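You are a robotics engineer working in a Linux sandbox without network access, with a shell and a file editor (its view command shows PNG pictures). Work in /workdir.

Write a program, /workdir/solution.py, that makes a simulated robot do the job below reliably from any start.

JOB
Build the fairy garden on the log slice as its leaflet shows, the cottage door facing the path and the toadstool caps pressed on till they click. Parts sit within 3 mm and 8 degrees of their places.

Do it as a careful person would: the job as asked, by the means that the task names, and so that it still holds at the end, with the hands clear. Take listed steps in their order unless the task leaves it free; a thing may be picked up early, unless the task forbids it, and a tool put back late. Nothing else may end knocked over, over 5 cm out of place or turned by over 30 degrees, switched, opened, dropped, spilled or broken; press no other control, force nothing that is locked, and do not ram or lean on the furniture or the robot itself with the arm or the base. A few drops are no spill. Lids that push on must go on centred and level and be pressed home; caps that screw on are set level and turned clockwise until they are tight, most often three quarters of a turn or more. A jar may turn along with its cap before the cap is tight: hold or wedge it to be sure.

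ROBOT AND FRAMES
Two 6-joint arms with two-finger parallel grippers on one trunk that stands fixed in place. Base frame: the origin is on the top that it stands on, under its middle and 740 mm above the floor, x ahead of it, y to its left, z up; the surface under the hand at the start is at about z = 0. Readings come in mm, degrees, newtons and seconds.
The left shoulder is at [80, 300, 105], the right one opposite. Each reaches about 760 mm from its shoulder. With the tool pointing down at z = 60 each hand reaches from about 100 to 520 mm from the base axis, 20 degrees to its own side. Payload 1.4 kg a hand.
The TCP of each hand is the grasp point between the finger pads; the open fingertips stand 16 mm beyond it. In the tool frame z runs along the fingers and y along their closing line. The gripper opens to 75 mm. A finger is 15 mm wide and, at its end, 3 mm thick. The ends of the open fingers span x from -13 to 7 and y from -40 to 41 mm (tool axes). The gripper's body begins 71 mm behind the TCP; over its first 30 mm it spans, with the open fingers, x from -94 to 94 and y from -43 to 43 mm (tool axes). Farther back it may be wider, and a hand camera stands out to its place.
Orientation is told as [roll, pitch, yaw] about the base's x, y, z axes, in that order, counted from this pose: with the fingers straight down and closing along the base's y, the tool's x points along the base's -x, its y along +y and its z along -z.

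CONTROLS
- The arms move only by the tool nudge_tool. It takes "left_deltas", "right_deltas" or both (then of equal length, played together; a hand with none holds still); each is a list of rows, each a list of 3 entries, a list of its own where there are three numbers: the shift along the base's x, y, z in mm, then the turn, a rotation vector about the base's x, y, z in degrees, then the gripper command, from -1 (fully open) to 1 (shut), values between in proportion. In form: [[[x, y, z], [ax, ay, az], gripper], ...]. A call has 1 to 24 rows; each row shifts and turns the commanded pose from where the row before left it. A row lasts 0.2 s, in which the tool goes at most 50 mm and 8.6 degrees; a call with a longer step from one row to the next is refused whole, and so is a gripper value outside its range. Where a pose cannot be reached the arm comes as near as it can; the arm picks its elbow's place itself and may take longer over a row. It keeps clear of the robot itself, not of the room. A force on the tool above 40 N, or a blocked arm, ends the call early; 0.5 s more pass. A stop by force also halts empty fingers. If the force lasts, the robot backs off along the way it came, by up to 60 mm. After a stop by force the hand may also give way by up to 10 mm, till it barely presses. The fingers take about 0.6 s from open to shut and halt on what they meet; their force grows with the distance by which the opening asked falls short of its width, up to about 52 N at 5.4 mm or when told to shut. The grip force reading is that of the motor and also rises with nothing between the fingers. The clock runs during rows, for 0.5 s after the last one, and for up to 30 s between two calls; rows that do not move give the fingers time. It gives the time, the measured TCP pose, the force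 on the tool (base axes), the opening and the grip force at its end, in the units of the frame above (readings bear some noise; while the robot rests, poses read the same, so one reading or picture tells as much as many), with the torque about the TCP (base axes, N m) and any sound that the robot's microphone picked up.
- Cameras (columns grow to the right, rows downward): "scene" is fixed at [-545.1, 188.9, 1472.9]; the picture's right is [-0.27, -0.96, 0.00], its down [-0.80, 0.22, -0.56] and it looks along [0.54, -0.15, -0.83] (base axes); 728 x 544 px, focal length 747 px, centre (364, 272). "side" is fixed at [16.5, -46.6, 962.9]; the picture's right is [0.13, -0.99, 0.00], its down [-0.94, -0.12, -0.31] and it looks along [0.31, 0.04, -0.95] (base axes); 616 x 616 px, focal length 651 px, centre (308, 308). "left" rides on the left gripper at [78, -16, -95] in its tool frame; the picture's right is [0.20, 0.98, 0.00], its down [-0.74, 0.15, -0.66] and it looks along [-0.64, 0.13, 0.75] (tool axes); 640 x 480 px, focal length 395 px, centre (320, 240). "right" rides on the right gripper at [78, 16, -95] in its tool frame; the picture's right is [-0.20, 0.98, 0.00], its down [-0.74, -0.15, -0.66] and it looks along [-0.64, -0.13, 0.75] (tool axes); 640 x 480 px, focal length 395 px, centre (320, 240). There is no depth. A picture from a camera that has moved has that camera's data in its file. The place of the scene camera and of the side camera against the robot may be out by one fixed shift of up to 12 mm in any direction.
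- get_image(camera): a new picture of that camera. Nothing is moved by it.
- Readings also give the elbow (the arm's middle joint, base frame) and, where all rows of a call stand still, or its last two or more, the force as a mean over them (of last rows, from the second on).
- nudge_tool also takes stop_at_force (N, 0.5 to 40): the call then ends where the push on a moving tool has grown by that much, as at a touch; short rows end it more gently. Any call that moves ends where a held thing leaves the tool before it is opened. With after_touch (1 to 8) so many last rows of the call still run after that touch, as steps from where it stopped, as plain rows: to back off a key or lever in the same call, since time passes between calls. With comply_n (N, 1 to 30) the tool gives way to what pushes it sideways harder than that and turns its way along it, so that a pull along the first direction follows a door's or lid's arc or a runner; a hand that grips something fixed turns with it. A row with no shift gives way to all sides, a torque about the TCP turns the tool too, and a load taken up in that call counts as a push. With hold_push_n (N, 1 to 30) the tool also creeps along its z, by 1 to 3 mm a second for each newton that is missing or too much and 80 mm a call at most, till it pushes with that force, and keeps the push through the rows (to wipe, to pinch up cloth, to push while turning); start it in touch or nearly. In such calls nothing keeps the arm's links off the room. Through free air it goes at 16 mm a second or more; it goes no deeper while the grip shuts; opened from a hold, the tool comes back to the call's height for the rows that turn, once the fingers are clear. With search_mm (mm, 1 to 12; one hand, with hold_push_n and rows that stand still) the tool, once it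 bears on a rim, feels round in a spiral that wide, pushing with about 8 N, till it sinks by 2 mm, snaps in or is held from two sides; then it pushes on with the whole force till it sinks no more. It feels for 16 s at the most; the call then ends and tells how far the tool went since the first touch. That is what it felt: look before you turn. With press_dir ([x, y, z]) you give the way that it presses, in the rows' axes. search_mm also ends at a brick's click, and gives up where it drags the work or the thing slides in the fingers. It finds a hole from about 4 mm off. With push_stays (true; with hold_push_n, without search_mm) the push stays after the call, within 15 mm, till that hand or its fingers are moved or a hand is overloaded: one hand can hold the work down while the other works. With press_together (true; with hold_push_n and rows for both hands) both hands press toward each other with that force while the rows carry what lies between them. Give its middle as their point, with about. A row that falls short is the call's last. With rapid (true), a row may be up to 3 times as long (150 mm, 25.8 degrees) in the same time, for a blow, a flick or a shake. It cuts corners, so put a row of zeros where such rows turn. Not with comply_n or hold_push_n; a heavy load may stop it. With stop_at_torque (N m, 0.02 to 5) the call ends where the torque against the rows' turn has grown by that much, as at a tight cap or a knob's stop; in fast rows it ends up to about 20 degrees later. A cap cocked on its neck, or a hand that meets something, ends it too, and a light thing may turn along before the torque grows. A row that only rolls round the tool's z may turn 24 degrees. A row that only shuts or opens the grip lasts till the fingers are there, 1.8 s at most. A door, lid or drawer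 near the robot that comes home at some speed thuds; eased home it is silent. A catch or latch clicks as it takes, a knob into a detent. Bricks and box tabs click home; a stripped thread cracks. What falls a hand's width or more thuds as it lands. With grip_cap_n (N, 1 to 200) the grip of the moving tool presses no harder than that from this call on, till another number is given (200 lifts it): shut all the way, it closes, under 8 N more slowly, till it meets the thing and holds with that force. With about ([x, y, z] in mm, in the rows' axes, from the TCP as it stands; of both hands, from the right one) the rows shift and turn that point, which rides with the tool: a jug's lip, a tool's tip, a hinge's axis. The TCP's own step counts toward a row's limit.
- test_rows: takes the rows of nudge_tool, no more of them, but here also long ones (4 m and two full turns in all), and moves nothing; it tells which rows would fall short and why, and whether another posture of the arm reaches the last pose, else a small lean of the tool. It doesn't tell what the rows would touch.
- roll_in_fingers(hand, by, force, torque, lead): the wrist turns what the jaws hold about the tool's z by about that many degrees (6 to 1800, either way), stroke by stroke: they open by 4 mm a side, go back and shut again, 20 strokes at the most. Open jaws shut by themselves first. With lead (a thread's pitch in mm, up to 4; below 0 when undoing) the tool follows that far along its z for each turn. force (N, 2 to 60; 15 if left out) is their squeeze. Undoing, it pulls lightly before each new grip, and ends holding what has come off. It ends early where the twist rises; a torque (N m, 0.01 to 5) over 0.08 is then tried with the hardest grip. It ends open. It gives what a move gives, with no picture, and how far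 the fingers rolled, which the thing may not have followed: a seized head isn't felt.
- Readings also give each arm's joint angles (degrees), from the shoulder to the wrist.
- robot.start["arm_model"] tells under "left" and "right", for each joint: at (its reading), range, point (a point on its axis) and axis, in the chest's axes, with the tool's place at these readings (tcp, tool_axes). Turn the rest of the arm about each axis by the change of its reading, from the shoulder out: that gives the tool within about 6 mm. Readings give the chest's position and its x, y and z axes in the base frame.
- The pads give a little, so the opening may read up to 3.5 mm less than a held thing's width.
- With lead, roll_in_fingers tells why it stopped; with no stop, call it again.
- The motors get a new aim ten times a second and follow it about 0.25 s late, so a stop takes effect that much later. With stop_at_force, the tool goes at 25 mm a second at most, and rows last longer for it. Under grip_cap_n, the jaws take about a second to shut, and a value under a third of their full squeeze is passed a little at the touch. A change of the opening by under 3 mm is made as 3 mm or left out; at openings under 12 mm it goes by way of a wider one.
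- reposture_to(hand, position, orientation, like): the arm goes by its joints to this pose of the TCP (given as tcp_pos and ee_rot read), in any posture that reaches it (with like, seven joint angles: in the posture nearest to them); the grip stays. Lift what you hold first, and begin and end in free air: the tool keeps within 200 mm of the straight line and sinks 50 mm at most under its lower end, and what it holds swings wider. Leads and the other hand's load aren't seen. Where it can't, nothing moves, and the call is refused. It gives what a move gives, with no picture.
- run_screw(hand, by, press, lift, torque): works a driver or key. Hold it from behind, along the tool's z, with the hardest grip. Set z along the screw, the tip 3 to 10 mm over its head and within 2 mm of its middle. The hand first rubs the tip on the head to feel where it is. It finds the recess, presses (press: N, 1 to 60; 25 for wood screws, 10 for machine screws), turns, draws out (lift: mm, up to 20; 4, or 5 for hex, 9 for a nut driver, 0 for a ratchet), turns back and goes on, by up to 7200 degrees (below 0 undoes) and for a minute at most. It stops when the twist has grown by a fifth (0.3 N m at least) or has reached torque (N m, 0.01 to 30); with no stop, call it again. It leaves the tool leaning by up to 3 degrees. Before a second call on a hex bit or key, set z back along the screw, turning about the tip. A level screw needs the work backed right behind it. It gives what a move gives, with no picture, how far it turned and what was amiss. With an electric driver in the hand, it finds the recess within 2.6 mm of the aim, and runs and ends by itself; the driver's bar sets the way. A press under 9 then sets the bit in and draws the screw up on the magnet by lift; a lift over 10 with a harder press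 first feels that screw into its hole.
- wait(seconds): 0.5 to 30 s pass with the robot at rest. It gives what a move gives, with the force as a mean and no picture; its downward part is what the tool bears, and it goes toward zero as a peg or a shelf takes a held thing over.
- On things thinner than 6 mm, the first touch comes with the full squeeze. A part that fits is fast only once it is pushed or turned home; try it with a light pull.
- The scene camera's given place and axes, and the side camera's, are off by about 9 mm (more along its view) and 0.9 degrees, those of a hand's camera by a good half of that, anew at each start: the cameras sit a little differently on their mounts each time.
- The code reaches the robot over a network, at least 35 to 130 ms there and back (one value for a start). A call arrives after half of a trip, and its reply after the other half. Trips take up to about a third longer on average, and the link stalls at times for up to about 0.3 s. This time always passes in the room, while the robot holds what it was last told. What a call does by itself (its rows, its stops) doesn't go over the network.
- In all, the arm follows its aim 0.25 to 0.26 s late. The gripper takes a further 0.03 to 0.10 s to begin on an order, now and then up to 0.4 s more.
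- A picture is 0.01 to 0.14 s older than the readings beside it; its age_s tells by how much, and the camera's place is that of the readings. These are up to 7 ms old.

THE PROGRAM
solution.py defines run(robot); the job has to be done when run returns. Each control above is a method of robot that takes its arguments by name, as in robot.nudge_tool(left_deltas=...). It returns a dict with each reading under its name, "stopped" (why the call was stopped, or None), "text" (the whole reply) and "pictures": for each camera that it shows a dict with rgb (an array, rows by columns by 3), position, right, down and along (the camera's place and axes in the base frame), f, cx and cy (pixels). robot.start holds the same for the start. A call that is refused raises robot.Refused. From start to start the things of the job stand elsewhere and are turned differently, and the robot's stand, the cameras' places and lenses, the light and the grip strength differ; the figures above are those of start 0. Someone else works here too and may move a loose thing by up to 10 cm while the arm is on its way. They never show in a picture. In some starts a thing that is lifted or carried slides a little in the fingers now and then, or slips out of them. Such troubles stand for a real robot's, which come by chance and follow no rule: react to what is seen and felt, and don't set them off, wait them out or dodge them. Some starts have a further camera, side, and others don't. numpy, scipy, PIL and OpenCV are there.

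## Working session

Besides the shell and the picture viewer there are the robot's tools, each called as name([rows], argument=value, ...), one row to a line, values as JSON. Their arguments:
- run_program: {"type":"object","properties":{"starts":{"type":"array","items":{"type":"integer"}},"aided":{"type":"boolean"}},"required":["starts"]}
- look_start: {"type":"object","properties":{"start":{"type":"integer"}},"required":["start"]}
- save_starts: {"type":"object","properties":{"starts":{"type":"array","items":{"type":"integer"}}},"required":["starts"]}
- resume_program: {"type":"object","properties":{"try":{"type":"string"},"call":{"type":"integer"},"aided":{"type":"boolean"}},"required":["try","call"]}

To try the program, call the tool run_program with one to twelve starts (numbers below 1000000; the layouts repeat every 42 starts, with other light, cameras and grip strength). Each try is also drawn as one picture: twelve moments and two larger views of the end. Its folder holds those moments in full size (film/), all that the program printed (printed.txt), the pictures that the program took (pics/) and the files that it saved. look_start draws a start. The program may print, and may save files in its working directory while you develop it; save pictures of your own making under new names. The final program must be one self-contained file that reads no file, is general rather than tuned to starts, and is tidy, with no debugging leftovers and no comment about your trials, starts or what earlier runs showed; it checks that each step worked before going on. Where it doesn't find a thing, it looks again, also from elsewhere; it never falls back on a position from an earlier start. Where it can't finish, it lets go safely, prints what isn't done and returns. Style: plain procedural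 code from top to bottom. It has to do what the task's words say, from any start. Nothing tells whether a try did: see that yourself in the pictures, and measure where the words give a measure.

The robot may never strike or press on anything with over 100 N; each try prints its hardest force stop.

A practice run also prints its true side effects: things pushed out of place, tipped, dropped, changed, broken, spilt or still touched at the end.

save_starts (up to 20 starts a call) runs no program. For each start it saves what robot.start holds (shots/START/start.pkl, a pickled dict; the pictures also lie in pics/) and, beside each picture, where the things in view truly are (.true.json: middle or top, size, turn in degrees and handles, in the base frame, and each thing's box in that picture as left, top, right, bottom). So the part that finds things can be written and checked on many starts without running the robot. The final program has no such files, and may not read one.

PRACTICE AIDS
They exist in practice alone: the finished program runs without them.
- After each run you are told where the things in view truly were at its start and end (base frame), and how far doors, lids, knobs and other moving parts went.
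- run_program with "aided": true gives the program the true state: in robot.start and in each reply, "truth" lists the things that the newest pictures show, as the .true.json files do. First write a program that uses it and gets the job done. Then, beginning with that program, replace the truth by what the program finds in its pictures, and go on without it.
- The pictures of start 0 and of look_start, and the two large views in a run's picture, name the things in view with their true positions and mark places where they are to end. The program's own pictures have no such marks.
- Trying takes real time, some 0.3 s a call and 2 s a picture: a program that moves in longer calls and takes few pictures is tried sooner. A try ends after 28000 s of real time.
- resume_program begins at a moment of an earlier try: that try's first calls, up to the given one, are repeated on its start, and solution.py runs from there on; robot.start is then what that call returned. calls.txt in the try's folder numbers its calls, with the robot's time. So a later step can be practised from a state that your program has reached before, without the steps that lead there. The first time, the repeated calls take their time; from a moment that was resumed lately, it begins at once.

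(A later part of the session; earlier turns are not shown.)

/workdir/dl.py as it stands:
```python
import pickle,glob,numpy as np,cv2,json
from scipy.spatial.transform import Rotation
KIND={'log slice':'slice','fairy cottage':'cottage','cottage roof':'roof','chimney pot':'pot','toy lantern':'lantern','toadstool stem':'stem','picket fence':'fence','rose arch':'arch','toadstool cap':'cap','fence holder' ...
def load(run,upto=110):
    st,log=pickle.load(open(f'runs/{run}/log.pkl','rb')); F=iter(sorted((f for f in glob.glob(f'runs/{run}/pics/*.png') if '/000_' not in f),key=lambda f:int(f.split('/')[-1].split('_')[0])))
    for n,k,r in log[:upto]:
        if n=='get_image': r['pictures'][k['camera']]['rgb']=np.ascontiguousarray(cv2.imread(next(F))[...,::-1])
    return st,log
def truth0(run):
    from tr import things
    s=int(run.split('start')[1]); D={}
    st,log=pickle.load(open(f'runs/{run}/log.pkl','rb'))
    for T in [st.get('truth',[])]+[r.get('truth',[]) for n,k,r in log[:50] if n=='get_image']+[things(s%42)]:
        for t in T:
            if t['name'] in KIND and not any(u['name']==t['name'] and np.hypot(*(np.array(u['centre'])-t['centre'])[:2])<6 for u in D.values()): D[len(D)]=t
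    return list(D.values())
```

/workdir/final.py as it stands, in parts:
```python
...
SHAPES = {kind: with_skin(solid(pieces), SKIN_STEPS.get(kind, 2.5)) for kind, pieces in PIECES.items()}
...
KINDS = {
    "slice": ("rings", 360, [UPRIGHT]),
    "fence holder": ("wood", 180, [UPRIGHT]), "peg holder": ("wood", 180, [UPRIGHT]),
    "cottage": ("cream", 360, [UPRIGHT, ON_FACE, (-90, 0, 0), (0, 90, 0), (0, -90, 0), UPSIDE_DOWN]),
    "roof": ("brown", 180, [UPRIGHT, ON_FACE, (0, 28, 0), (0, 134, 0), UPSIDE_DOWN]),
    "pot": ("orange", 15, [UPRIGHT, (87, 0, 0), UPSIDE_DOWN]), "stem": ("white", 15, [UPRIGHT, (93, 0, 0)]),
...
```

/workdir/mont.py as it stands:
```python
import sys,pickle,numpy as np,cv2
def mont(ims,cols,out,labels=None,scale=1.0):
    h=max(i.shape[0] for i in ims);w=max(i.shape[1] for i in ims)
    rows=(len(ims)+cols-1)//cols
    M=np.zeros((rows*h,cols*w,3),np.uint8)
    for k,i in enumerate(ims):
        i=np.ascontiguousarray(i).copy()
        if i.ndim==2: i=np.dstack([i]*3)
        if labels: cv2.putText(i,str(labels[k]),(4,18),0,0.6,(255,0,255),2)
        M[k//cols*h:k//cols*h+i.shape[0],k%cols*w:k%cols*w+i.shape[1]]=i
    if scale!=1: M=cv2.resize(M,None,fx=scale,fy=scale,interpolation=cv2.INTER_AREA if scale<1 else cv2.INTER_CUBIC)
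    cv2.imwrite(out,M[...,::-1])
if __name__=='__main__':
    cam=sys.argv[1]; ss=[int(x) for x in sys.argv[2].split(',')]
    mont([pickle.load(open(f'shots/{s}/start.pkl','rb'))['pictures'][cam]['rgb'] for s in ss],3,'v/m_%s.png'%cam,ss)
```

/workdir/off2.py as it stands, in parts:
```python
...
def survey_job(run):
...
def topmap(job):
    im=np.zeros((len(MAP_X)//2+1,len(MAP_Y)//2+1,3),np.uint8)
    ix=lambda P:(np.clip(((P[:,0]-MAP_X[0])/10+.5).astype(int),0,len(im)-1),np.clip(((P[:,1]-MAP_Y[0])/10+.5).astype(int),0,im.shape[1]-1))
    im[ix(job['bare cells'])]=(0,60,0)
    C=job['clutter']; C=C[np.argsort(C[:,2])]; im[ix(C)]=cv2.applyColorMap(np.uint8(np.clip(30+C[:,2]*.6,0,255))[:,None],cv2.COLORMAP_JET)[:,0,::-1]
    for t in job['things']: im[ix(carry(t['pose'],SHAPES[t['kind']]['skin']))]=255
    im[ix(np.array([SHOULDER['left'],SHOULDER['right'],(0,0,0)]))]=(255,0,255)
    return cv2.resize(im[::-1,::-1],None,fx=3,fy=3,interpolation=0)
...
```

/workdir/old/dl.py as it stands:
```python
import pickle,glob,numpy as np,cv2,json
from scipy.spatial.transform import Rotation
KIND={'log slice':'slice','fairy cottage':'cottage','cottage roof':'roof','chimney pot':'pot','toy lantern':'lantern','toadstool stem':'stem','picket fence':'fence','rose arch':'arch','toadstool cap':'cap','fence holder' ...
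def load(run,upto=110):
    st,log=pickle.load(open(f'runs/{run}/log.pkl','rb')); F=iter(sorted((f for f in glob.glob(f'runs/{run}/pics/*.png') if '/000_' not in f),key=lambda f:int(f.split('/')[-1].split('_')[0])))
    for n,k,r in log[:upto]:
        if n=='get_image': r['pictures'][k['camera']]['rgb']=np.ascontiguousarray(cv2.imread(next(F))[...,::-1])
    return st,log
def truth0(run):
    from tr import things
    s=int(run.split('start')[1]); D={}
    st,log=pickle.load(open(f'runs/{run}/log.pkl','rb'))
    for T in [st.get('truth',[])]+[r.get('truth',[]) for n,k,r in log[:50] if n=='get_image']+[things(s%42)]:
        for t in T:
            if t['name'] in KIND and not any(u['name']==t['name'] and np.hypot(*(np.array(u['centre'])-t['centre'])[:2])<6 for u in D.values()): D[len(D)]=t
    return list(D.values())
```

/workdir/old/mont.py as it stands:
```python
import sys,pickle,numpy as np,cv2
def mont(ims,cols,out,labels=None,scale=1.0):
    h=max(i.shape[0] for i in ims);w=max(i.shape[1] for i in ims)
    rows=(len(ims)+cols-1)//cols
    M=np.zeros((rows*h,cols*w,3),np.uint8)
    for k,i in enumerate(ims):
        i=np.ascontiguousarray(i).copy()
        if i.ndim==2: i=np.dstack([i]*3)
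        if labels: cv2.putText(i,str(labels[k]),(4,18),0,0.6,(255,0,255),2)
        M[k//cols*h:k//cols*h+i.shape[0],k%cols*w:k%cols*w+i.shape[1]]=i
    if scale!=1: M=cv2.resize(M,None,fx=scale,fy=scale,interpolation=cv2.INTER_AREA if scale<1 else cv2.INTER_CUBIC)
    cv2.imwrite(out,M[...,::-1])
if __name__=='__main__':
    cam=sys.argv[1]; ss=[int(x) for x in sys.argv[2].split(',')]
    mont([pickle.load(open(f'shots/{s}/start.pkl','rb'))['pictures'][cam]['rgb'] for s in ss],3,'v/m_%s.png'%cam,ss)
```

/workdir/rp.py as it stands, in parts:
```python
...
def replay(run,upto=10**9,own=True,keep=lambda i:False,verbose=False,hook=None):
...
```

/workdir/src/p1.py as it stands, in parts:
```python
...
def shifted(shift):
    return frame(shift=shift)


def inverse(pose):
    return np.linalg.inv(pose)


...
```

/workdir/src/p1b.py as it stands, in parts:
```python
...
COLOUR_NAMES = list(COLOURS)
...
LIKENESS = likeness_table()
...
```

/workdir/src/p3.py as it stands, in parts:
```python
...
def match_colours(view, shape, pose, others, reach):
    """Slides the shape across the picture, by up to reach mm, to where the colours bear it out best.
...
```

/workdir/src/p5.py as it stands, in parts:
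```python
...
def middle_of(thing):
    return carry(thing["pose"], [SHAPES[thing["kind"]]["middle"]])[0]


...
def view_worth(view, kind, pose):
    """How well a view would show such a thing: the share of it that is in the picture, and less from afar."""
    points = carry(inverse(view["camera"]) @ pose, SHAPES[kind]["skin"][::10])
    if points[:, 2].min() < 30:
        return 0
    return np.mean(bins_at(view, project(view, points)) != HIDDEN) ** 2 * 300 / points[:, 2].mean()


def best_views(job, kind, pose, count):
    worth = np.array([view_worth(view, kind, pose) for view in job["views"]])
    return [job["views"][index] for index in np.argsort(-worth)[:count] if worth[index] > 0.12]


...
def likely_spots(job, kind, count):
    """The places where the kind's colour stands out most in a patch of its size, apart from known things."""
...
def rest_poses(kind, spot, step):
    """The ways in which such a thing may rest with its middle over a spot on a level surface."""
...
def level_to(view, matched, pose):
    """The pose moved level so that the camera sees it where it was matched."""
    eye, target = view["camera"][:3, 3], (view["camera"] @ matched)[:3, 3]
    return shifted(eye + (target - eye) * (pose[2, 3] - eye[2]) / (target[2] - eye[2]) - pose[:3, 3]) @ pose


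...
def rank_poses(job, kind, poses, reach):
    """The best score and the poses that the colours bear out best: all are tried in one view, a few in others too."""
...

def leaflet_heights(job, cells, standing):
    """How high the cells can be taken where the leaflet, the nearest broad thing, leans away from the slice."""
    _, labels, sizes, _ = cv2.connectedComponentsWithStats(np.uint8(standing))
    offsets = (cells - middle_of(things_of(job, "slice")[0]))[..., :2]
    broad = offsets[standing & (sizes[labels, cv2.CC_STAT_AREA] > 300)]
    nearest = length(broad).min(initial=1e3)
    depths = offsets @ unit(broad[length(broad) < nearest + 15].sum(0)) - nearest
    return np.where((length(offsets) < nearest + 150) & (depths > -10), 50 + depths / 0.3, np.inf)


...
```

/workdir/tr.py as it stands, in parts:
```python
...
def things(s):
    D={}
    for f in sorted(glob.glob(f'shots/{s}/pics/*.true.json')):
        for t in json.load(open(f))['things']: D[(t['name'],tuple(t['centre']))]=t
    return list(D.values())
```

```bash
cd /workdir; cat > t23.py <<'E'
import off2; from off2 import *
job=survey_job('026_start700040')
print(likely_spots(job,'slice',6))
ims=[]
for v in job['views']:
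    im=v['smooth'].copy(); L=LIKENESS[v['bins'],COLOUR_NAMES.index(KINDS['slice'][0])]
    ims.append(np.hstack([im,cv2.cvtColor(np.uint8(127+127*L),cv2.COLOR_GRAY2RGB)]))
pose=shifted((289,-56,0))
W=[view_worth(v,'slice',pose) for v in job['views']]; print(np.round(W,2))
idx=np.argsort(W)[::-1][:6]
mont([ims[i] for i in idx],2,'v/a.png',list(idx),.6)
for sp in likely_spots(job,'slice',6):
    s,p=rank_poses(job,'slice',rest_poses('slice',sp,6),max(18,.42*SHAPES['slice']['radius'])); print(sp,s,p[0][:3,3])
E
python t23.py; cat src/p1b.py | cut -c1-160 | head -70
```

```text
mount left [0.0, 0.0, 4.170000076293945] [0.16, 0.1, -0.24, -0.25, -2.1, 13.17] 0.59 345
mount right [0.17000000178813934, -0.10999999940395355, 4.230000019073486] [0.19, -0.1, -0.26, -2.93, -0.14, 1.11] 0.55 397
[[ 210. -850.    0.]
 [ 310.  -90.    0.]
 [ 680. -795.    0.]
 [ 435.  625.    0.]]
[0.   0.   0.13 0.   0.   0.   0.   0.53 0.4  0.54 0.   0.   0.   0.43 0.   0.   0.16 0.07 0.57 0.61 0.29 0.  ]
[ 210. -850.    0.] 0.13576889745256135 [ 165.59 -774.65    0.  ]
[310. -90.   0.] 0.19661383868144144 [ 352.43 -173.58    0.  ]
[ 680. -795.    0.] 0.1413211291454738 [ 669.51 -765.76    0.  ]
[435. 625.   0.] 0.18879049688469995 [447.99 653.78   0.  ]


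# ---------------------------------------------------------------- colours

# Means and spreads of log(red / green), log(blue / green) and log brightness, counted from the table's own.
COLOURS = {
    "table": (0, 0, -0.15, 0.03, 0.03, 0.35), "grey": (0.14, 0.17, -0.65, 0.04, 0.07, 0.4),
    "white": (0.16, 0.12, 0.25, 0.04, 0.05, 0.35), "stone": (0.14, 0.18, 0.15, 0.04, 0.05, 0.25),
    "wood": (0.3, -0.07, 0.25, 0.05, 0.05, 0.35), "rings": (0.3, -0.13, 0.3, 0.06, 0.05, 0.25),
    "bark": (0.28, 0, -0.45, 0.04, 0.06, 0.5), "dark": (0.43, -0.27, -0.8, 0.1, 0.18, 0.45),
    "leaf": (0.06, -0.55, -0.55, 0.12, 0.22, 0.45), "cream": (0.19, -0.01, 0.15, 0.035, 0.045, 0.4),
    "shade": (0.24, -0.05, -0.55, 0.035, 0.055, 0.35), "blue": (-0.2, 0.55, -0.5, 0.2, 0.15, 0.4),
    "yellow": (0.27, -0.48, 0.05, 0.05, 0.12, 0.35), "brown": (0.48, -0.02, -0.35, 0.05, 0.04, 0.35),
    "orange": (0.71, -0.2, -0.4, 0.09, 0.09, 0.35), "red": (0.95, 0.07, -0.25, 0.28, 0.08, 0.45),
    "black": (0.18, 0.12, -0.8, 0.1, 0.1, 0.3), "green": (-0.28, -0.22, -0.4, 0.16, 0.12, 0.35),
}
COLOUR_NAMES = list(COLOURS)
STONE, WHITE = COLOUR_NAMES.index("stone"), COLOUR_NAMES.index("white")
RAGGED = ("bark", "rings", "leaf")
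BIN_LOW, BIN_STEP, BIN_COUNTS = np.array([-0.6, -0.9, -2]), np.array([0.025, 0.025, 0.25]), np.array([76, 64, 12])


def likeness_table():
    """For each bin of colour space and each colour, from -1 (unlike) to 1 (as like as any other colour)."""
    values = np.array(list(COLOURS.values()))
    bins = BIN_LOW + BIN_STEP * (grid(*map(range, BIN_COUNTS)) + 0.5)
    unlikeness = (((bins[:, None] - values[:, :3]) / values[:, 3:]) ** 2).sum(-1) / 2
    excess = unlikeness - np.minimum(unlikeness.min(1, keepdims=True), 4)
    return np.vstack([np.clip(2 - excess / 1.5, -1, 1), np.zeros(len(values))]).astype(np.float32)


LIKENESS = likeness_table()
HIDDEN = len(LIKENESS) - 1


def colour_features(smooth):
    return np.log(smooth + 6.0, dtype=np.float32) @ np.float32([[1, 0, 1 / 3], [-1, -1, 1 / 3], [0, 1, 1 / 3]])


def colour_bins(smooth, grey):
    """Each pixel's bin of colour space, counted from the table. The fingers' grey tells which pixels show that."""
    features, expected = colour_features(smooth), grey - COLOURS["grey"][:3]
    few = features[::5, ::5].reshape(-1, 3)
    table = few[(length((few - expected)[:, :2]) < 0.1) & (few[:, 2] > expected[2] - 1.1)]
    lowest = np.median(np.vstack([table, np.tile(expected, (150, 1))]), 0) + BIN_LOW
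    steps = np.clip((features - np.float32(lowest)) / np.float32(BIN_STEP), 0, BIN_COUNTS - 1).astype(np.uint16)
    return steps @ np.uint16([BIN_COUNTS[1] * BIN_COUNTS[2], BIN_COUNTS[2], 1])
```

View /workdir/v/a.png

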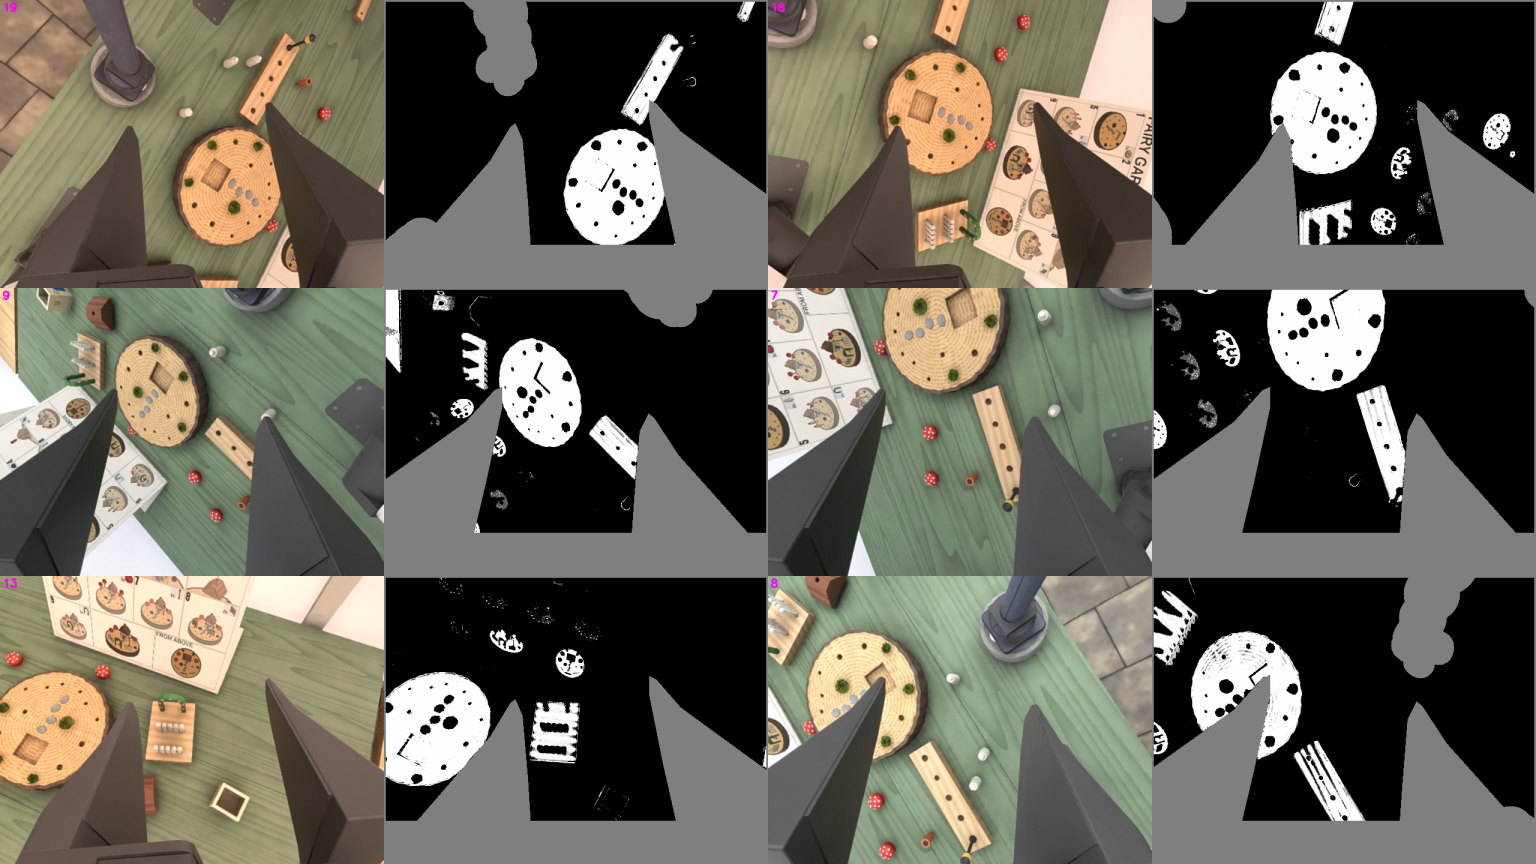

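```bash
cd /workdir; cat > t23.py <<'E'
import off2; from off2 import *
job=survey_job('026_start700040')
print(SHAPES['slice']['radius'])
sp=np.array([310,-90,0.])
poses=rest_poses('slice',sp,6)
for v in best_views(job,'slice',poses[0],6):
    for reach in (.42*SHAPES['slice']['radius'],90):
        R=[match_colours(v,SHAPES['slice'],inverse(v['camera'])@p,[],reach) for p in poses]
        i=int(np.argmax([r[0]/(r[1]+.1) for r in R]))
        print(v['hand'],[k for k,u in enumerate(job['views']) if u is v],round(reach),i,R[i][0],R[i][1],level_to(v,R[i][2],poses[i])[:3,3])
J=pickle.load(open('runs/026_start700040/job.pkl','rb'))
cv2.imwrite('v/a.png',topmap(J)[...,::-1])
for t in J['things']: print(t['kind'],middle_of(t))
print(J['errors'])
E
python t23.py; grep -n "" runs/026_start700040/calls.txt | tail -24 | cut -c1-150
```

```text
mount left [0.0, 0.0, 4.170000076293945] [0.16, 0.1, -0.24, -0.25, -2.1, 13.17] 0.59 345
mount right [0.17000000178813934, -0.10999999940395355, 4.230000019073486] [0.19, -0.1, -0.26, -2.93, -0.14, 1.11] 0.55 397
123.86787315522942
left [9] 52 6 0.3838825019523957 0.9688427299703263 [ 359.47 -173.46   -0.  ]
left [9] 90 12 0.38807882360045765 0.9703264094955487 [ 356.93 -176.4     0.  ]
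right [18] 52 15 0.7253606780519357 0.9182332279882446 [299.69 -62.66   0.  ]
right [18] 90 15 0.7181457816118169 0.9187517316820957 [297.32 -61.82   0.  ]
right [19] 52 15 0.6901756594966667 0.8438883383434663 [311.03 -48.77   0.  ]
right [19] 90 15 0.6805660631063637 0.8428969278299911 [309.2  -46.96   0.  ]
right [13] 52 15 0.5249150435385054 0.6324458044830386 [277.97 -81.75   0.  ]
right [13] 90 15 0.5129679095978262 0.6287686876926292 [277.48 -82.88   0.  ]
left [7] 52 15 0.30749001735656184 0.7432794001637948 [ 340.27 -112.65    0.  ]
left [7] 90 15 0.30260913712297327 0.7432794001637948 [ 338.65 -112.55    0.  ]
left [8] 52 50 0.25663432116917756 0.781414921805903 [ 322.08 -141.68    0.  ]
left [8] 90 25 0.2536526261862735 0.7815695539757961 [ 315.96 -140.15    0.  ]
fence holder [ 366.88 -282.18   10.  ]
peg holder [244.97 190.05  10.  ]
fence [ 366.97 -281.8    32.25]
fence [ 324.8  -295.45   32.25]
arch [ 409.09 -268.64   49.5 ]
cap [439.12 -80.82   9.5 ]
lantern [246.14 273.97  49.25]
slice [280.9  -54.69  26.5 ]
cottage [229.28 -53.56  58.05]
roof [229.9  -54.01  99.2 ]
pot [229.96 -53.51 125.05]
stem [ 218.76 -123.34   50.5 ]
stem [ 272.6  -139.01   50.5 ]
stem [229.04  21.74  50.5 ]
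cap [ 218.81 -123.44   75.5 ]
cap [ 271.58 -139.76   75.5 ]
{'left': array([ 1.01, -0.02,  0.27,  6.32,  0.12,  5.25,  0.  ,  0.05,  0.04, -0.07,  1.15, -0.  ,  0.16, -0.39, -0.21, 21.99, 14.53, -4.64,  0.52,  0.5 , -0.42,  0.26, -2.06, 13.55]), 'right': array([ -0.62,   0.13,   0.58,  -1.78,  -0.38,   5.21,   0.  ,   0.09,   0.03,   0.11,   0.68,  -0.  ,  -0.13,  -1.54,  -0.13, -14.71,   2.58,   0.44,   0.13,   0.01,  -0.28,  -2.82,  -0.36,   1.08])}
551:551 691.6 s test_rows
552:552 693.6 s nudge_tool
553:553 694.7 s wait
554:554 694.8 s get_image
555:555 711.6 s test_rows
556:556 713.2 s nudge_tool
557:557 714.6 s wait
558:558 715.7 s wait
559:559 716.7 s wait
560:560 717.9 s wait
561:561 718.9 s wait
562:562 719.0 s get_image
563:563 720.4 s wait
564:564 721.5 s wait
565:565 722.6 s wait
566:566 723.6 s wait
567:567 724.7 s wait
568:568 724.8 s get_image
569:569 726.2 s wait
570:570 727.3 s wait
571:571 728.4 s wait
572:572 729.4 s wait
573:573 730.5 s wait
574:574 730.6 s get_image
```

View /workdir/v/a.png

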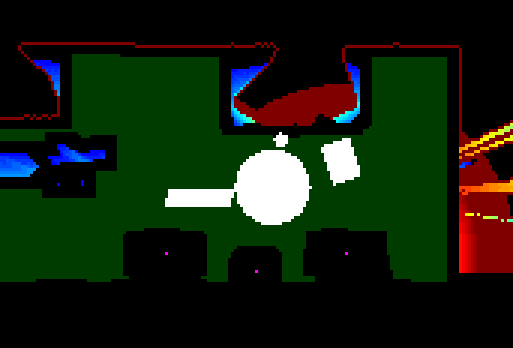

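```bash
cd /workdir; cat src/p1.py | sed -n 1,200p; python - <<'E'
import pickle
st,log=pickle.load(open('runs/026_start700040/log.pkl','rb'))
for i in (554,555,556):
    n,k,r=log[i-1]; print(n, r['text'][:1200] if n!='get_image' else '')
E
```

```text
"""Builds the fairy garden on the log slice.

The hand cameras do all the seeing. Every thing is modelled as a few coloured convex pieces, and its pose comes
from fitting the model's edges to a picture. The same fits calibrate the arms, whose readings are some degrees off.
Poses are 4 x 4 matrices in the base frame; lengths are in mm and angles in degrees.
"""
import collections
import contextlib
import functools

import cv2
import numpy as np
from scipy.ndimage import binary_erosion
from scipy.sparse.csgraph import dijkstra
from scipy.spatial import ConvexHull, cKDTree
from scipy.spatial.transform import Rotation

HANDS = ("left", "right")
OTHER = {"left": "right", "right": "left"}
SIDE = {"left": 1, "right": -1}
X, Y, Z = np.eye(3)
DOWN = np.diag([-1.0, 1, -1, 1])


class Setback(Exception):
    """A step that didn't work out."""


class NoWay(Setback):
    """A move that wasn't begun, since there is no way to make it."""


# ---------------------------------------------------------------- poses

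def frame(turn=(0, 0, 0), shift=(0, 0, 0)):
    """The pose (or stack of poses) with this rotation vector and origin."""
    turn, shift = np.broadcast_arrays(np.radians(turn), np.asarray(shift, float))
    angle = np.linalg.norm(turn, axis=-1)[..., None, None] + 1e-12
    cross = np.zeros(turn.shape + (3,))
    cross[..., [2, 0, 1], [1, 2, 0]] = turn
    cross[..., [1, 2, 0], [2, 0, 1]] = -turn
    cross /= angle
    pose = np.zeros(turn.shape[:-1] + (4, 4))
    pose[..., :3, :3] = np.eye(3) + np.sin(angle) * cross + (1 - np.cos(angle)) * cross @ cross
    pose[..., :3, 3] = shift
    pose[..., 3, 3] = 1
    return pose


def turned(axis, angle):
    return frame(np.multiply.outer(angle, axis))


def shifted(shift):
    return frame(shift=shift)


def inverse(pose):
    return np.linalg.inv(pose)


def twist(pose):
    """Rotation vector and origin of a pose, as six numbers."""
    turn = Rotation.from_matrix(pose[..., :3, :3].reshape(-1, 3, 3)).as_rotvec(degrees=True)
    return np.concatenate([turn.reshape(pose.shape[:-2] + (3,)), pose[..., :3, 3]], -1)


def adjoint(pose):
    """The matrix that carries a small twist out of the pose's frame."""
    matrix = np.zeros(pose.shape[:-2] + (6, 6))
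    matrix[..., :3, :3] = matrix[..., 3:, 3:] = pose[..., :3, :3]
    matrix[..., 3:, :3] = np.radians(np.cross(pose[..., :3, 3:], pose[..., :3, :3], axis=-2))
    return matrix


def carry(pose, points):
    """Points given in the pose's frame, in the frame that the pose is given in."""
    return np.asarray(points, float) @ np.swapaxes(pose[..., :3, :3], -1, -2) + pose[..., None, :3, 3]


def length(vectors):
    return np.linalg.norm(vectors, axis=-1)


def unit(vectors):
    return vectors / (length(vectors)[..., None] + 1e-12)


def angle_between(first, second):
    return np.degrees(np.arccos(np.clip((unit(first) * unit(second)).sum(-1), -1, 1)))


def grid(*axes):
    """Every combination of the values along the axes, one to a row."""
    return np.stack(np.meshgrid(*axes, indexing="ij"), -1).reshape(-1, len(axes)).astype(float)


# ---------------------------------------------------------------- the arms' kinematics

JOINT_LOW = np.array([-148, -88, 20, -88, 2, -118.0])
JOINT_HIGH = np.array([173, 118, 175, 88, 178, 118.0])
JOINT_ZERO = np.array([0, 0, 0, 0, 90, 0.0])
JOINT_AXES = {hand: np.array([-side * Z, Y, Y, Y, -side * X, -side * Z]) for hand, side in SIDE.items()}
SHOULDER = {hand: np.array([60, 300.0 * side, 105]) for hand, side in SIDE.items()}
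LINKS = {hand: np.array([SHOULDER[hand], 20 * X, 264 * Z, (-60, 0, 245), 74.5 * Z, (0, 0, 0)]) for hand in HANDS}
WRIST_TO_TCP = shifted((44, 0, 166))
CAMERA_MOUNT = {"left": frame((-34.37, -27.96, 74.69), (78, -16, -95)),
                "right": frame((-29.51, -36.25, 96.81), (78, 16, -95))}
LINK_MASSES = np.array([0, 1.2, 1.0, 0.45, 0.4, 0.7])
LINK_MIDDLES = np.array([(0, 0, 0), (0, 0, 132), (-30, 0, 122), (0, 0, 37), (0, 0, 30), (9, 0, 81.0)])

# What the readings leave out: joint offsets, joint sag per N m, the foot's turn and shift, the camera mount's.
OFFSETS, SAG, FOOT, MOUNT = (slice(start, start + 6) for start in (0, 6, 12, 18))
USUAL_ERRORS = np.array([0, 0, 0, 0, 0, 0, 0, 0.04, 0.015, 0.42, 0.95, 0, 0, -0.8, 0, 0, 0, 0, 0, 0, 0, 0, 0, 0])
NO_ERRORS = np.zeros(24)
ERROR_SPREAD = np.array([0.7, 0.7, 0.7, 2.5, 2, 3, 0.01, 0.02, 0.02, 0.2, 0.35, 0.01,
                         0.4, 0.6, 0.3, 6, 6, 3, 0.15, 0.15, 0.15, 0.25, 0.25, 0.35])


def link_poses(hand, joints):
    """The poses of the six links, for one set of joint angles or a stack of them."""
    steps = frame((np.asarray(joints) - JOINT_ZERO)[..., None] * JOINT_AXES[hand], LINKS[hand])
    for index in range(1, 6):
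        steps[..., index, :, :] = steps[..., index - 1, :, :] @ steps[..., index, :, :]
    return steps


def read_tool(hand, joints):
    """The tool pose that the robot reads at these joint angles."""
    return link_poses(hand, joints)[..., 5, :, :] @ WRIST_TO_TCP


def solve_joints(hand, tool):
    """The joint angles at which the robot reads this tool pose; NaN where it is too far away."""
    side = SIDE[hand]
    wrist = (tool @ inverse(WRIST_TO_TCP))[..., :3, 3] - SHOULDER[hand]
    azimuth = np.degrees(np.arctan2(wrist[..., 1], wrist[..., 0]))
    local = turned(Z, -azimuth) @ tool
    pitch = np.arctan2(local[..., 0, 2], local[..., 2, 2]) % (2 * np.pi)
    swing = -np.degrees(np.arcsin(np.clip(local[..., 1, 2], -1, 1)))
    rest = turned(X, -swing) @ turned(Y, -np.degrees(pitch)) @ local
    roll = np.degrees(np.arctan2(rest[..., 1, 0], rest[..., 0, 0]))
    out = length(wrist[..., :2]) - 20 - 74.5 * np.sin(pitch)
    up = wrist[..., 2] - 74.5 * np.cos(pitch)
    upper, fore = 264.0, np.hypot(60, 245)
    cosine = (out ** 2 + up ** 2 - upper ** 2 - fore ** 2) / (2 * upper * fore)
    bend = np.where(abs(cosine) < 0.995, np.arccos(np.clip(cosine, -1, 1)), np.nan)
    shoulder = np.arctan2(out, up) - np.arctan2(fore * np.sin(bend), upper + fore * cosine)
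    elbow = bend + np.arctan2(60, 245)
    shoulder, elbow, pitch = np.degrees([shoulder, elbow, pitch])
    return np.stack([-side * azimuth, shoulder, elbow, pitch - shoulder - elbow, 90 - side * swing, -side * roll], -1)


def joint_errors(hand, joints, errors):
    """How far the joints truly stand from their readings: offsets, and sag under the arm's weight."""
    links = link_poses(hand, joints)
    turns, origins = links[..., :3, :3], links[..., :3, 3]
    axes = (turns @ JOINT_AXES[hand][..., None])[..., 0]
    moments = ((turns @ LINK_MIDDLES[..., None])[..., 0] + origins) * LINK_MASSES[:, None]
    beyond = np.triu(np.ones((6, 6)))
    lever = beyond @ moments - (beyond @ LINK_MASSES)[:, None] * origins
    torques = 0.00981 * (axes[..., 1] * lever[..., 0] - axes[..., 0] * lever[..., 1])
    return errors[OFFSETS] + errors[SAG] * torques


def foot_error(hand, errors):
    foot = shifted(SHOULDER[hand] * (1, 1, 0))
    return foot @ frame(errors[FOOT][:3], errors[FOOT][3:]) @ inverse(foot)


def true_links(hand, joints, errors):
    return foot_error(hand, errors) @ link_poses(hand, joints + joint_errors(hand, joints, errors))


def true_tool(hand, joints, errors):
    return true_links(hand, joints, errors)[..., 5, :, :] @ WRIST_TO_TCP


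def true_mount(hand, errors):
    return CAMERA_MOUNT[hand] @ frame(errors[MOUNT][:3], errors[MOUNT][3:])


def true_camera(hand, joints, errors):
    return true_tool(hand, joints, errors) @ true_mount(hand, errors)


def joints_for(hand, tool, errors):
    """The joint readings at which the tool truly has this pose."""
    true = solve_joints(hand, inverse(foot_error(hand, errors)) @ tool)
    first = true - joint_errors(hand, true, errors)
    return true - joint_errors(hand, first, errors)


def joint_room(joints):
    """Degrees left to the nearest joint limit; far below zero where there is no solution."""
    return np.nan_to_num(np.minimum(joints - JOINT_LOW, JOINT_HIGH - joints), nan=-1e3).min(-1)

get_image 
test_rows every row is in reach
nudge_tool time_s: 713.2
left_tcp_pos: [268.3, -169.2, 171.6]
left_ee_rot: [-1.2, -28.2, -50.0]
left_contact_force: [-0.2, 0.9, 0.2]
left_torque: [-0.03, -0.01, 0.01]
left_grip_width: 42.1
left_gripper_force: 0.1
left_joint angles: [67.0, 52.0, 0.0, 18.8, 81.6, 96.7, 15.0]
left_elbow: [149.0, 90.0, 267.0]
right_tcp_pos: [223.7, -358.8, 284.7]
right_ee_rot: [-0.1, -40.0, -20.3]
right_contact_force: [-0.4, 0.1, 0.5]
right_torque: [-0.02, -0.03, -0.02]
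right_grip_width: 29.9
right_gripper_force: 0.0
right_joint angles: [-19.2, -34.4, 0.0, 94.5, 79.9, 90.8, 0.9]
right_elbow: [-62.2, -258.2, 323.1]
left joints allow a turn about the tool's z of: [0.0, -100.0]
chest position: [0.0, -0.2, 104.9]
chest axes: [[1.0, 0.0, 0.0], [0.0, 1.0, 0.0], [0.0, 0.0, 1.0]]
```

```bash
cd /workdir; cat rp.py dl.py ed.py | head -90
```

```text
"""Replays a logged try with the present (or its own) code and keeps every fit for drawing: rp.py run [own]"""
import os,sys,pickle,glob,time
os.environ['OPENBLAS_NUM_THREADS']='1'
import numpy as np,cv2
from mont import mont
cv2.setNumThreads(1); np.set_printoptions(suppress=True,linewidth=200,precision=2)
class Done(BaseException): pass
class Replay:
    class Refused(Exception): pass
    def __init__(s,run,upto):
        s.start,s.log=pickle.load(open(f'runs/{run}/log.pkl','rb')); s.i=0; s.upto=min(upto,len(s.log))
        F=sorted((f for f in glob.glob(f'runs/{run}/pics/*.png') if '/000_' not in f),key=lambda f:int(os.path.basename(f).split('_')[0]))
        s.files=dict(zip([i for i,e in enumerate(s.log) if e[0]=='get_image'],F))
    def __getattr__(s,name):
        def call(**k):
            if s.i>=s.upto: raise Done
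            n,k0,r=s.log[s.i]
            if n!=name or set(k)!=set(k0): print('diverged at',s.i,n,name); raise Done
            if n=='get_image': r={**r,'pictures':{k['camera']:{**r['pictures'][k['camera']],'rgb':np.ascontiguousarray(cv2.imread(s.files[s.i])[...,::-1])}}}
            s.i+=1
            if isinstance(r,str): raise s.Refused(r)
            return r
        return call
def replay(run,upto=10**9,own=True,keep=lambda i:False,verbose=False,hook=None):
    src=open(f'runs/{run}/solution.py' if own else 'solution.py').read().split('# ---- development wrapper')[0]
    R=Replay(run,upto); G={'JOB':[]}
    G['say']=lambda *a: verbose and print(R.i,*[np.round(x,2).tolist() if isinstance(x,(np.ndarray,float,np.floating)) else x for x in a])
    exec(compile(src,'solution','exec'),G); fits=[]; m=G['measure']
    def measure(view,kind,pose,others,pivot,cov):
        f=m(view,kind,pose,others,pivot,cov)
        if keep(R.i): fits.append(dict(i=R.i,view={**view,'bins':view['bins'].copy()},kind=kind,pose=pose,others=others,pivot=pivot,cov=cov,fit=f,caller=sys._getframe(1).f_code.co_name))
        return f
    G['measure']=measure
    if hook: hook(G,R)
    try: G['run'](R)
    except Done: pass
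    G['measure']=m
    return G,R,fits
def overlay(G,fs,crop=None,zoom=1,dim=True):
    v=fs[0]['view']; im=v['smooth'].copy()
    if dim: im[fs[-1]['view']['bins']==G['HIDDEN']]=(im[fs[-1]['view']['bins']==G['HIDDEN']]*0.75)
    P=[G['visible_edges'](f['view'],G['SHAPES'][f['kind']],f['fit']['pose'],f['others'])[1] for f in fs]
    x0=y0=0
    if crop:
        c=G['project'](v,G['carry'](fs[0]['fit']['pose'],[G['SHAPES'][fs[0]['kind']]['middle']]))[0]
        x0,y0=int(np.clip(c[0]-crop/2,0,640-crop)),int(np.clip(c[1]-crop/2,0,480-crop)); im=im[y0:y0+crop,x0:x0+crop]
    im=cv2.resize(im,None,fx=zoom,fy=zoom,interpolation=cv2.INTER_CUBIC)
    for p,col in zip(P,[(0,255,255),(255,0,255),(255,255,0),(0,255,0)]*9):
        for u in ((p-(x0,y0)+.5)*zoom).astype(int):
            if 0<=u[0]<im.shape[1] and 0<=u[1]<im.shape[0]: im[u[1]:u[1]+1+(zoom>1),u[0]:u[0]+1+(zoom>1)]=col
    return im
def sheet(G,fits,idx,cols=3,**k):
    ims=[]
    for i in idx:
        fs=[f for f in fits if f['i']==i]; best={}
        for f in fs:
            key=(f['kind'],f['caller'][:4] if f['caller']!='<listcomp>' else 'look')
            if key not in best or f['fit']['quality']>best[key]['fit']['quality']: best[key]=f
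        ims.append(overlay(G,list(best.values()),**k))
    mont(ims,cols,'v/a.png',list(idx),1)
if __name__=='__main__':
    idx=[int(x) for x in sys.argv[2].split(',')]
    G,R,fits=replay(sys.argv[1],max(idx),keep=lambda i:i in idx)
    crop=int(sys.argv[3]) if len(sys.argv)>3 else None
    sheet(G,fits,idx,cols=min(len(idx),2 if len(idx)==4 else 3),crop=crop,zoom=max(1,520//crop) if crop else 1)
import pickle,glob,numpy as np,cv2,json
from scipy.spatial.transform import Rotation
KIND={'log slice':'slice','fairy cottage':'cottage','cottage roof':'roof','chimney pot':'pot','toy lantern':'lantern','toadstool stem':'stem','picket fence':'fence','rose arch':'arch','toadstool cap':'cap','fence holder':'fence holder','peg holder':'peg holder'}
def load(run,upto=110):
    st,log=pickle.load(open(f'runs/{run}/log.pkl','rb')); F=iter(sorted((f for f in glob.glob(f'runs/{run}/pics/*.png') if '/000_' not in f),key=lambda f:int(f.split('/')[-1].split('_')[0])))
    for n,k,r in log[:upto]:
        if n=='get_image': r['pictures'][k['camera']]['rgb']=np.ascontiguousarray(cv2.imread(next(F))[...,::-1])
    return st,log
def truth0(run):
    from tr import things
    s=int(run.split('start')[1]); D={}
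    st,log=pickle.load(open(f'runs/{run}/log.pkl','rb'))
    for T in [st.get('truth',[])]+[r.get('truth',[]) for n,k,r in log[:50] if n=='get_image']+[things(s%42)]:
        for t in T:
            if t['name'] in KIND and not any(u['name']==t['name'] and np.hypot(*(np.array(u['centre'])-t['centre'])[:2])<6 for u in D.values()): D[len(D)]=t
    return list(D.values())
def sub(f,a,b,n=1):
    s=open('src/'+f+'.py').read(); assert s.count(a)==n,(f,s.count(a),a[:60]); open('src/'+f+'.py','w').write(s.replace(a,b))
def func(f,name,new):
    import re
    s=open('src/'+f+'.py').read(); m=re.search(r'^def '+name+r'\(.*?\n(?=\n\n\S|\Z)',s,re.S|re.M); assert m,name
    open('src/'+f+'.py','w').write(s[:m.start()]+new.lstrip('\n')+s[m.end():])
```

```bash
cd /workdir; cp -r src src_ctx10; cat > t24.py <<'E'
from rp import *
import sys
store={}
def hook(G,R):
    lh=G['leaflet_heights']
    def f(job,cells,standing):
        out=lh(job,cells,standing); store.update(cells=cells,standing=standing.copy(),out=out,job=job); return out
    G['leaflet_heights']=f
G,R,_=replay('026_start700040',157,hook=hook)
s=store['standing']; o=store['out']
n,labels,sizes,_=cv2.connectedComponentsWithStats(np.uint8(s)); print(sizes[:,4])
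im=np.zeros(s.shape+(3,),np.uint8); im[s]=(255,255,255); im[s&np.isfinite(o)]=(0,0,255); im[~s&np.isfinite(o)]=(80,0,0)
cv2.imwrite('v/a.png',cv2.resize(im[::-1,::-1],None,fx=5,fy=5,interpolation=0))
job=store['job']; job['robot']=None; pickle.dump(job,open('v/job700040.pkl','wb'))
E
time python t24.py
```

```text
Setback: the log slice wasn't found
[ 5234 14431]
real	0m34.354s
user	0m34.153s
sys	0m0.068s
```

View /workdir/v/a.png

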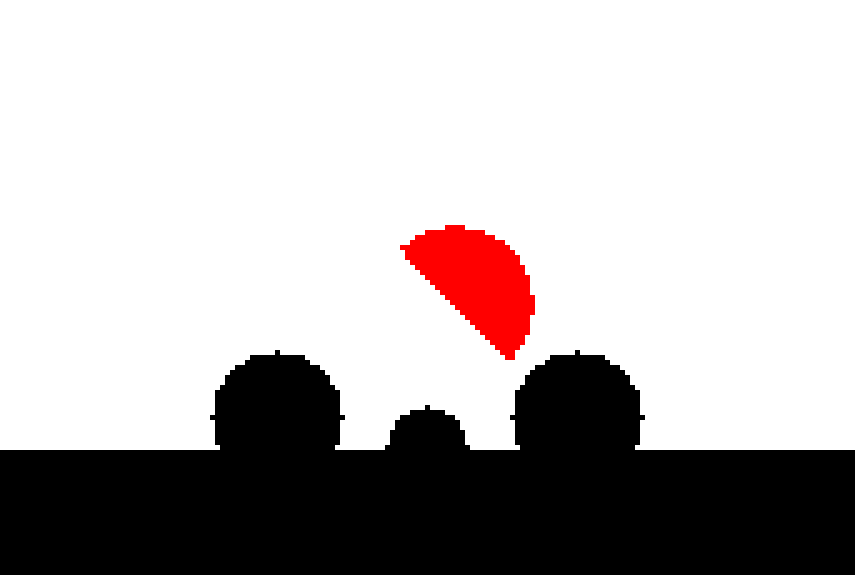

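```bash
cd /workdir; for d in src_ctx7 src_ctx8 src_ctx9; do echo == $d; sed -n '/^def leaflet_heights/,$p' $d/p5.py; done
```

```text
== src_ctx7
def leaflet_heights(job, cells, standing):
    """How high the cells can be taken where the leaflet, the nearest broad thing, leans away from the slice."""
    _, labels, sizes, _ = cv2.connectedComponentsWithStats(np.uint8(standing))
    offsets = (cells - middle_of(things_of(job, "slice")[0]))[..., :2]
    broad = offsets[standing & (sizes[labels, cv2.CC_STAT_AREA] > 300)]
    nearest = length(broad).min(initial=1e3)
    depths = offsets @ unit(broad[length(broad) < nearest + 15].sum(0)) - nearest
    return np.where((length(offsets) < nearest + 150) & (depths > -10), 50 + depths / 0.3, np.inf)


def map_clutter(job):
    """Points on all else that stands about: columns as high as they hide the bare table from every view."""
    cells = CELLS.reshape(len(MAP_X), -1, 3)[::2, ::2]
    views = []
    for view in job["views"]:
        bare = np.uint8(cv2.blur(LIKENESS[view["bins"], COLOUR_NAMES.index("table")], (5, 5)) > 0.3)
        bare |= cv2.dilate(covered_by(view, job["things"]), np.ones((9, 9))) & (view["bins"] != HIDDEN)
        bare = cv2.morphologyEx(bare, cv2.MORPH_OPEN, np.ones((7, 7)))
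        views.append({**view, "bins": np.where(view["bins"] == HIDDEN, HIDDEN, bare)})
    bins = np.array([bins_of(view, cells) for view in views])
    job["bare cells"] = cells[cv2.erode(np.uint8((bins == 1).any(0)), np.ones((9, 9))) > 0]
    from_feet = np.min([length(cells - SHOULDER[hand] * (1, 1, 0)) for hand in HANDS], 0)
    standing, layers = (bins == 0).any(0) & (from_feet > 130) & (length(cells) > 80), []
    limits = np.minimum(270 + np.maximum(from_feet - 330, 0), leaflet_heights(job, cells, standing))
    for height in range(5, 500, 10):
        standing &= height < limits
        standing[standing] = np.all([bins_of(view, cells[standing] + height * Z) != 1 for view in views], 0)
        layers.append(standing.copy())
    layers = np.array(layers)
    level, row, column = np.nonzero(layers & ~binary_erosion(layers, border_value=1))
    job["clutter"] = cells[row, column] + np.outer(5 + 10 * level, Z)
== src_ctx8
def leaflet_heights(job, cells, standing):
    """How high the cells can be taken where the leaflet, the nearest broad thing, leans away from the slice."""
    _, labels, sizes, _ = cv2.connectedComponentsWithStats(np.uint8(standing))
    offsets = (cells - middle_of(things_of(job, "slice")[0]))[..., :2]
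    broad = offsets[standing & (sizes[labels, cv2.CC_STAT_AREA] > 300)]
    nearest = length(broad).min(initial=1e3)
    depths = offsets @ unit(broad[length(broad) < nearest + 15].sum(0)) - nearest
    return np.where((length(offsets) < nearest + 150) & (depths > -10), 50 + depths / 0.3, np.inf)


def map_clutter(job):
    """Points on all else that stands about: columns as high as they hide the bare table from every view."""
    cells = CELLS.reshape(len(MAP_X), -1, 3)[::2, ::2]
    views = []
    for view in job["views"]:
        bare = np.uint8(cv2.blur(LIKENESS[view["bins"], COLOUR_NAMES.index("table")], (5, 5)) > 0.3)
        bare |= cv2.dilate(covered_by(view, job["things"]), np.ones((9, 9))) & (view["bins"] != HIDDEN)
        bare = cv2.morphologyEx(bare, cv2.MORPH_OPEN, np.ones((7, 7)))
        views.append({**view, "bins": np.where(view["bins"] == HIDDEN, HIDDEN, bare)})
    bins = np.array([bins_of(view, cells) for view in views])
    job["bare cells"] = cells[cv2.erode(np.uint8((bins == 1).any(0)), np.ones((9, 9))) > 0]
    from_feet = np.min([length(cells - SHOULDER[hand] * (1, 1, 0)) for hand in HANDS], 0)
    standing, layers = (bins == 0).any(0) & (from_feet > 130) & (length(cells) > 80), []
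    limits = np.minimum(270 + np.maximum(from_feet - 330, 0), leaflet_heights(job, cells, standing))
    for height in range(5, 500, 10):
        standing &= height < limits
        standing[standing] = np.all([bins_of(view, cells[standing] + height * Z) != 1 for view in views], 0)
        layers.append(standing.copy())
    layers = np.array(layers)
    level, row, column = np.nonzero(layers & ~binary_erosion(layers, border_value=1))
    job["clutter"] = cells[row, column] + np.outer(5 + 10 * level, Z)
== src_ctx9
def leaflet_heights(job, cells, standing):
    """How high the cells can be taken where the leaflet, the nearest broad thing, leans away from the slice."""
    _, labels, sizes, _ = cv2.connectedComponentsWithStats(np.uint8(standing))
    offsets = (cells - middle_of(things_of(job, "slice")[0]))[..., :2]
    broad = offsets[standing & (sizes[labels, cv2.CC_STAT_AREA] > 300)]
    nearest = length(broad).min(initial=1e3)
    depths = offsets @ unit(broad[length(broad) < nearest + 15].sum(0)) - nearest
    return np.where((length(offsets) < nearest + 150) & (depths > -10), 50 + depths / 0.3, np.inf)


def map_clutter(job):
    """Points on all else that stands about: columns as high as they hide the bare table from every view."""
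    cells = CELLS.reshape(len(MAP_X), -1, 3)[::2, ::2]
    views = []
    for view in job["views"]:
        bare = np.uint8(cv2.blur(LIKENESS[view["bins"], COLOUR_NAMES.index("table")], (5, 5)) > 0.3)
        bare |= cv2.dilate(covered_by(view, job["things"]), np.ones((9, 9))) & (view["bins"] != HIDDEN)
        bare = cv2.morphologyEx(bare, cv2.MORPH_OPEN, np.ones((7, 7)))
        views.append({**view, "bins": np.where(view["bins"] == HIDDEN, HIDDEN, bare)})
    bins = np.array([bins_of(view, cells) for view in views])
    job["bare cells"] = cells[cv2.erode(np.uint8((bins == 1).any(0)), np.ones((9, 9))) > 0]
    from_feet = np.min([length(cells - SHOULDER[hand] * (1, 1, 0)) for hand in HANDS], 0)
    standing, layers = (bins == 0).any(0) & (from_feet > 130) & (length(cells) > 80), []
    limits = np.where(cells[..., 0] < 0, 60, 270 + np.maximum(from_feet - 330, 0))
    limits = np.minimum(limits, leaflet_heights(job, cells, standing))
    for height in range(5, 500, 10):
        standing &= height < limits
        standing[standing] = np.all([bins_of(view, cells[standing] + height * Z) != 1 for view in views], 0)
        layers.append(standing.copy())
    layers = np.array(layers)
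    level, row, column = np.nonzero(layers & ~binary_erosion(layers, border_value=1))
    job["clutter"] = cells[row, column] + np.outer(5 + 10 * level, Z)
```

```bash
cd /workdir; python -c "
import numpy as np; print(np.__version__, np.where(np.array([True]),58368,np.uint8([1])))
from tr import things
for s in (26,2,0,5,35):
  for t in things(s):
    if 'leaf' in t['name'] or 'stand' in t['name']: print(s,t)
print(set(t['name'] for s in range(42) for t in things(s)))
"; ls runs | wc -l; ls -d runs/*start26 runs/*start*26; cat tr.py
```

```text
2.3.5 [0]
0 {'name': 'fairy garden leaflet', 'centre': [529.0, 151.0, 133.0], 'size': [420.0, 193.0, 265.0], 'yaw': -49.0, 'tilt': 0, 'foot_top_z': [0.0, 265.0], 'box': [82, 0, 374, 286]}
35 {'name': 'fairy garden leaflet', 'centre': [545.0, 132.0, 133.0], 'size': [420.0, 193.0, 265.0], 'yaw': -90.0, 'tilt': 0, 'foot_top_z': [0.0, 265.0], 'box': [61, 159, 208, 439]}
{'log slice', 'fairy garden leaflet', 'picket fence', 'thumb nut', 'pump barrel', 'fence holder', 'chimney pot', 'fairy cottage', 'rose arch', 'cottage roof', 'toadstool cap', 'peg holder', 'handle bar', 'toy lantern', 'toadstool stem'}
116
runs/019_start26
runs/019_start26
runs/020_start26
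runs/020_start26
runs/021_start26
runs/021_start26
import json,glob,numpy as np
def things(s):
    D={}
    for f in sorted(glob.glob(f'shots/{s}/pics/*.true.json')):
        for t in json.load(open(f))['things']: D[(t['name'],tuple(t['centre']))]=t
    return list(D.values())
```

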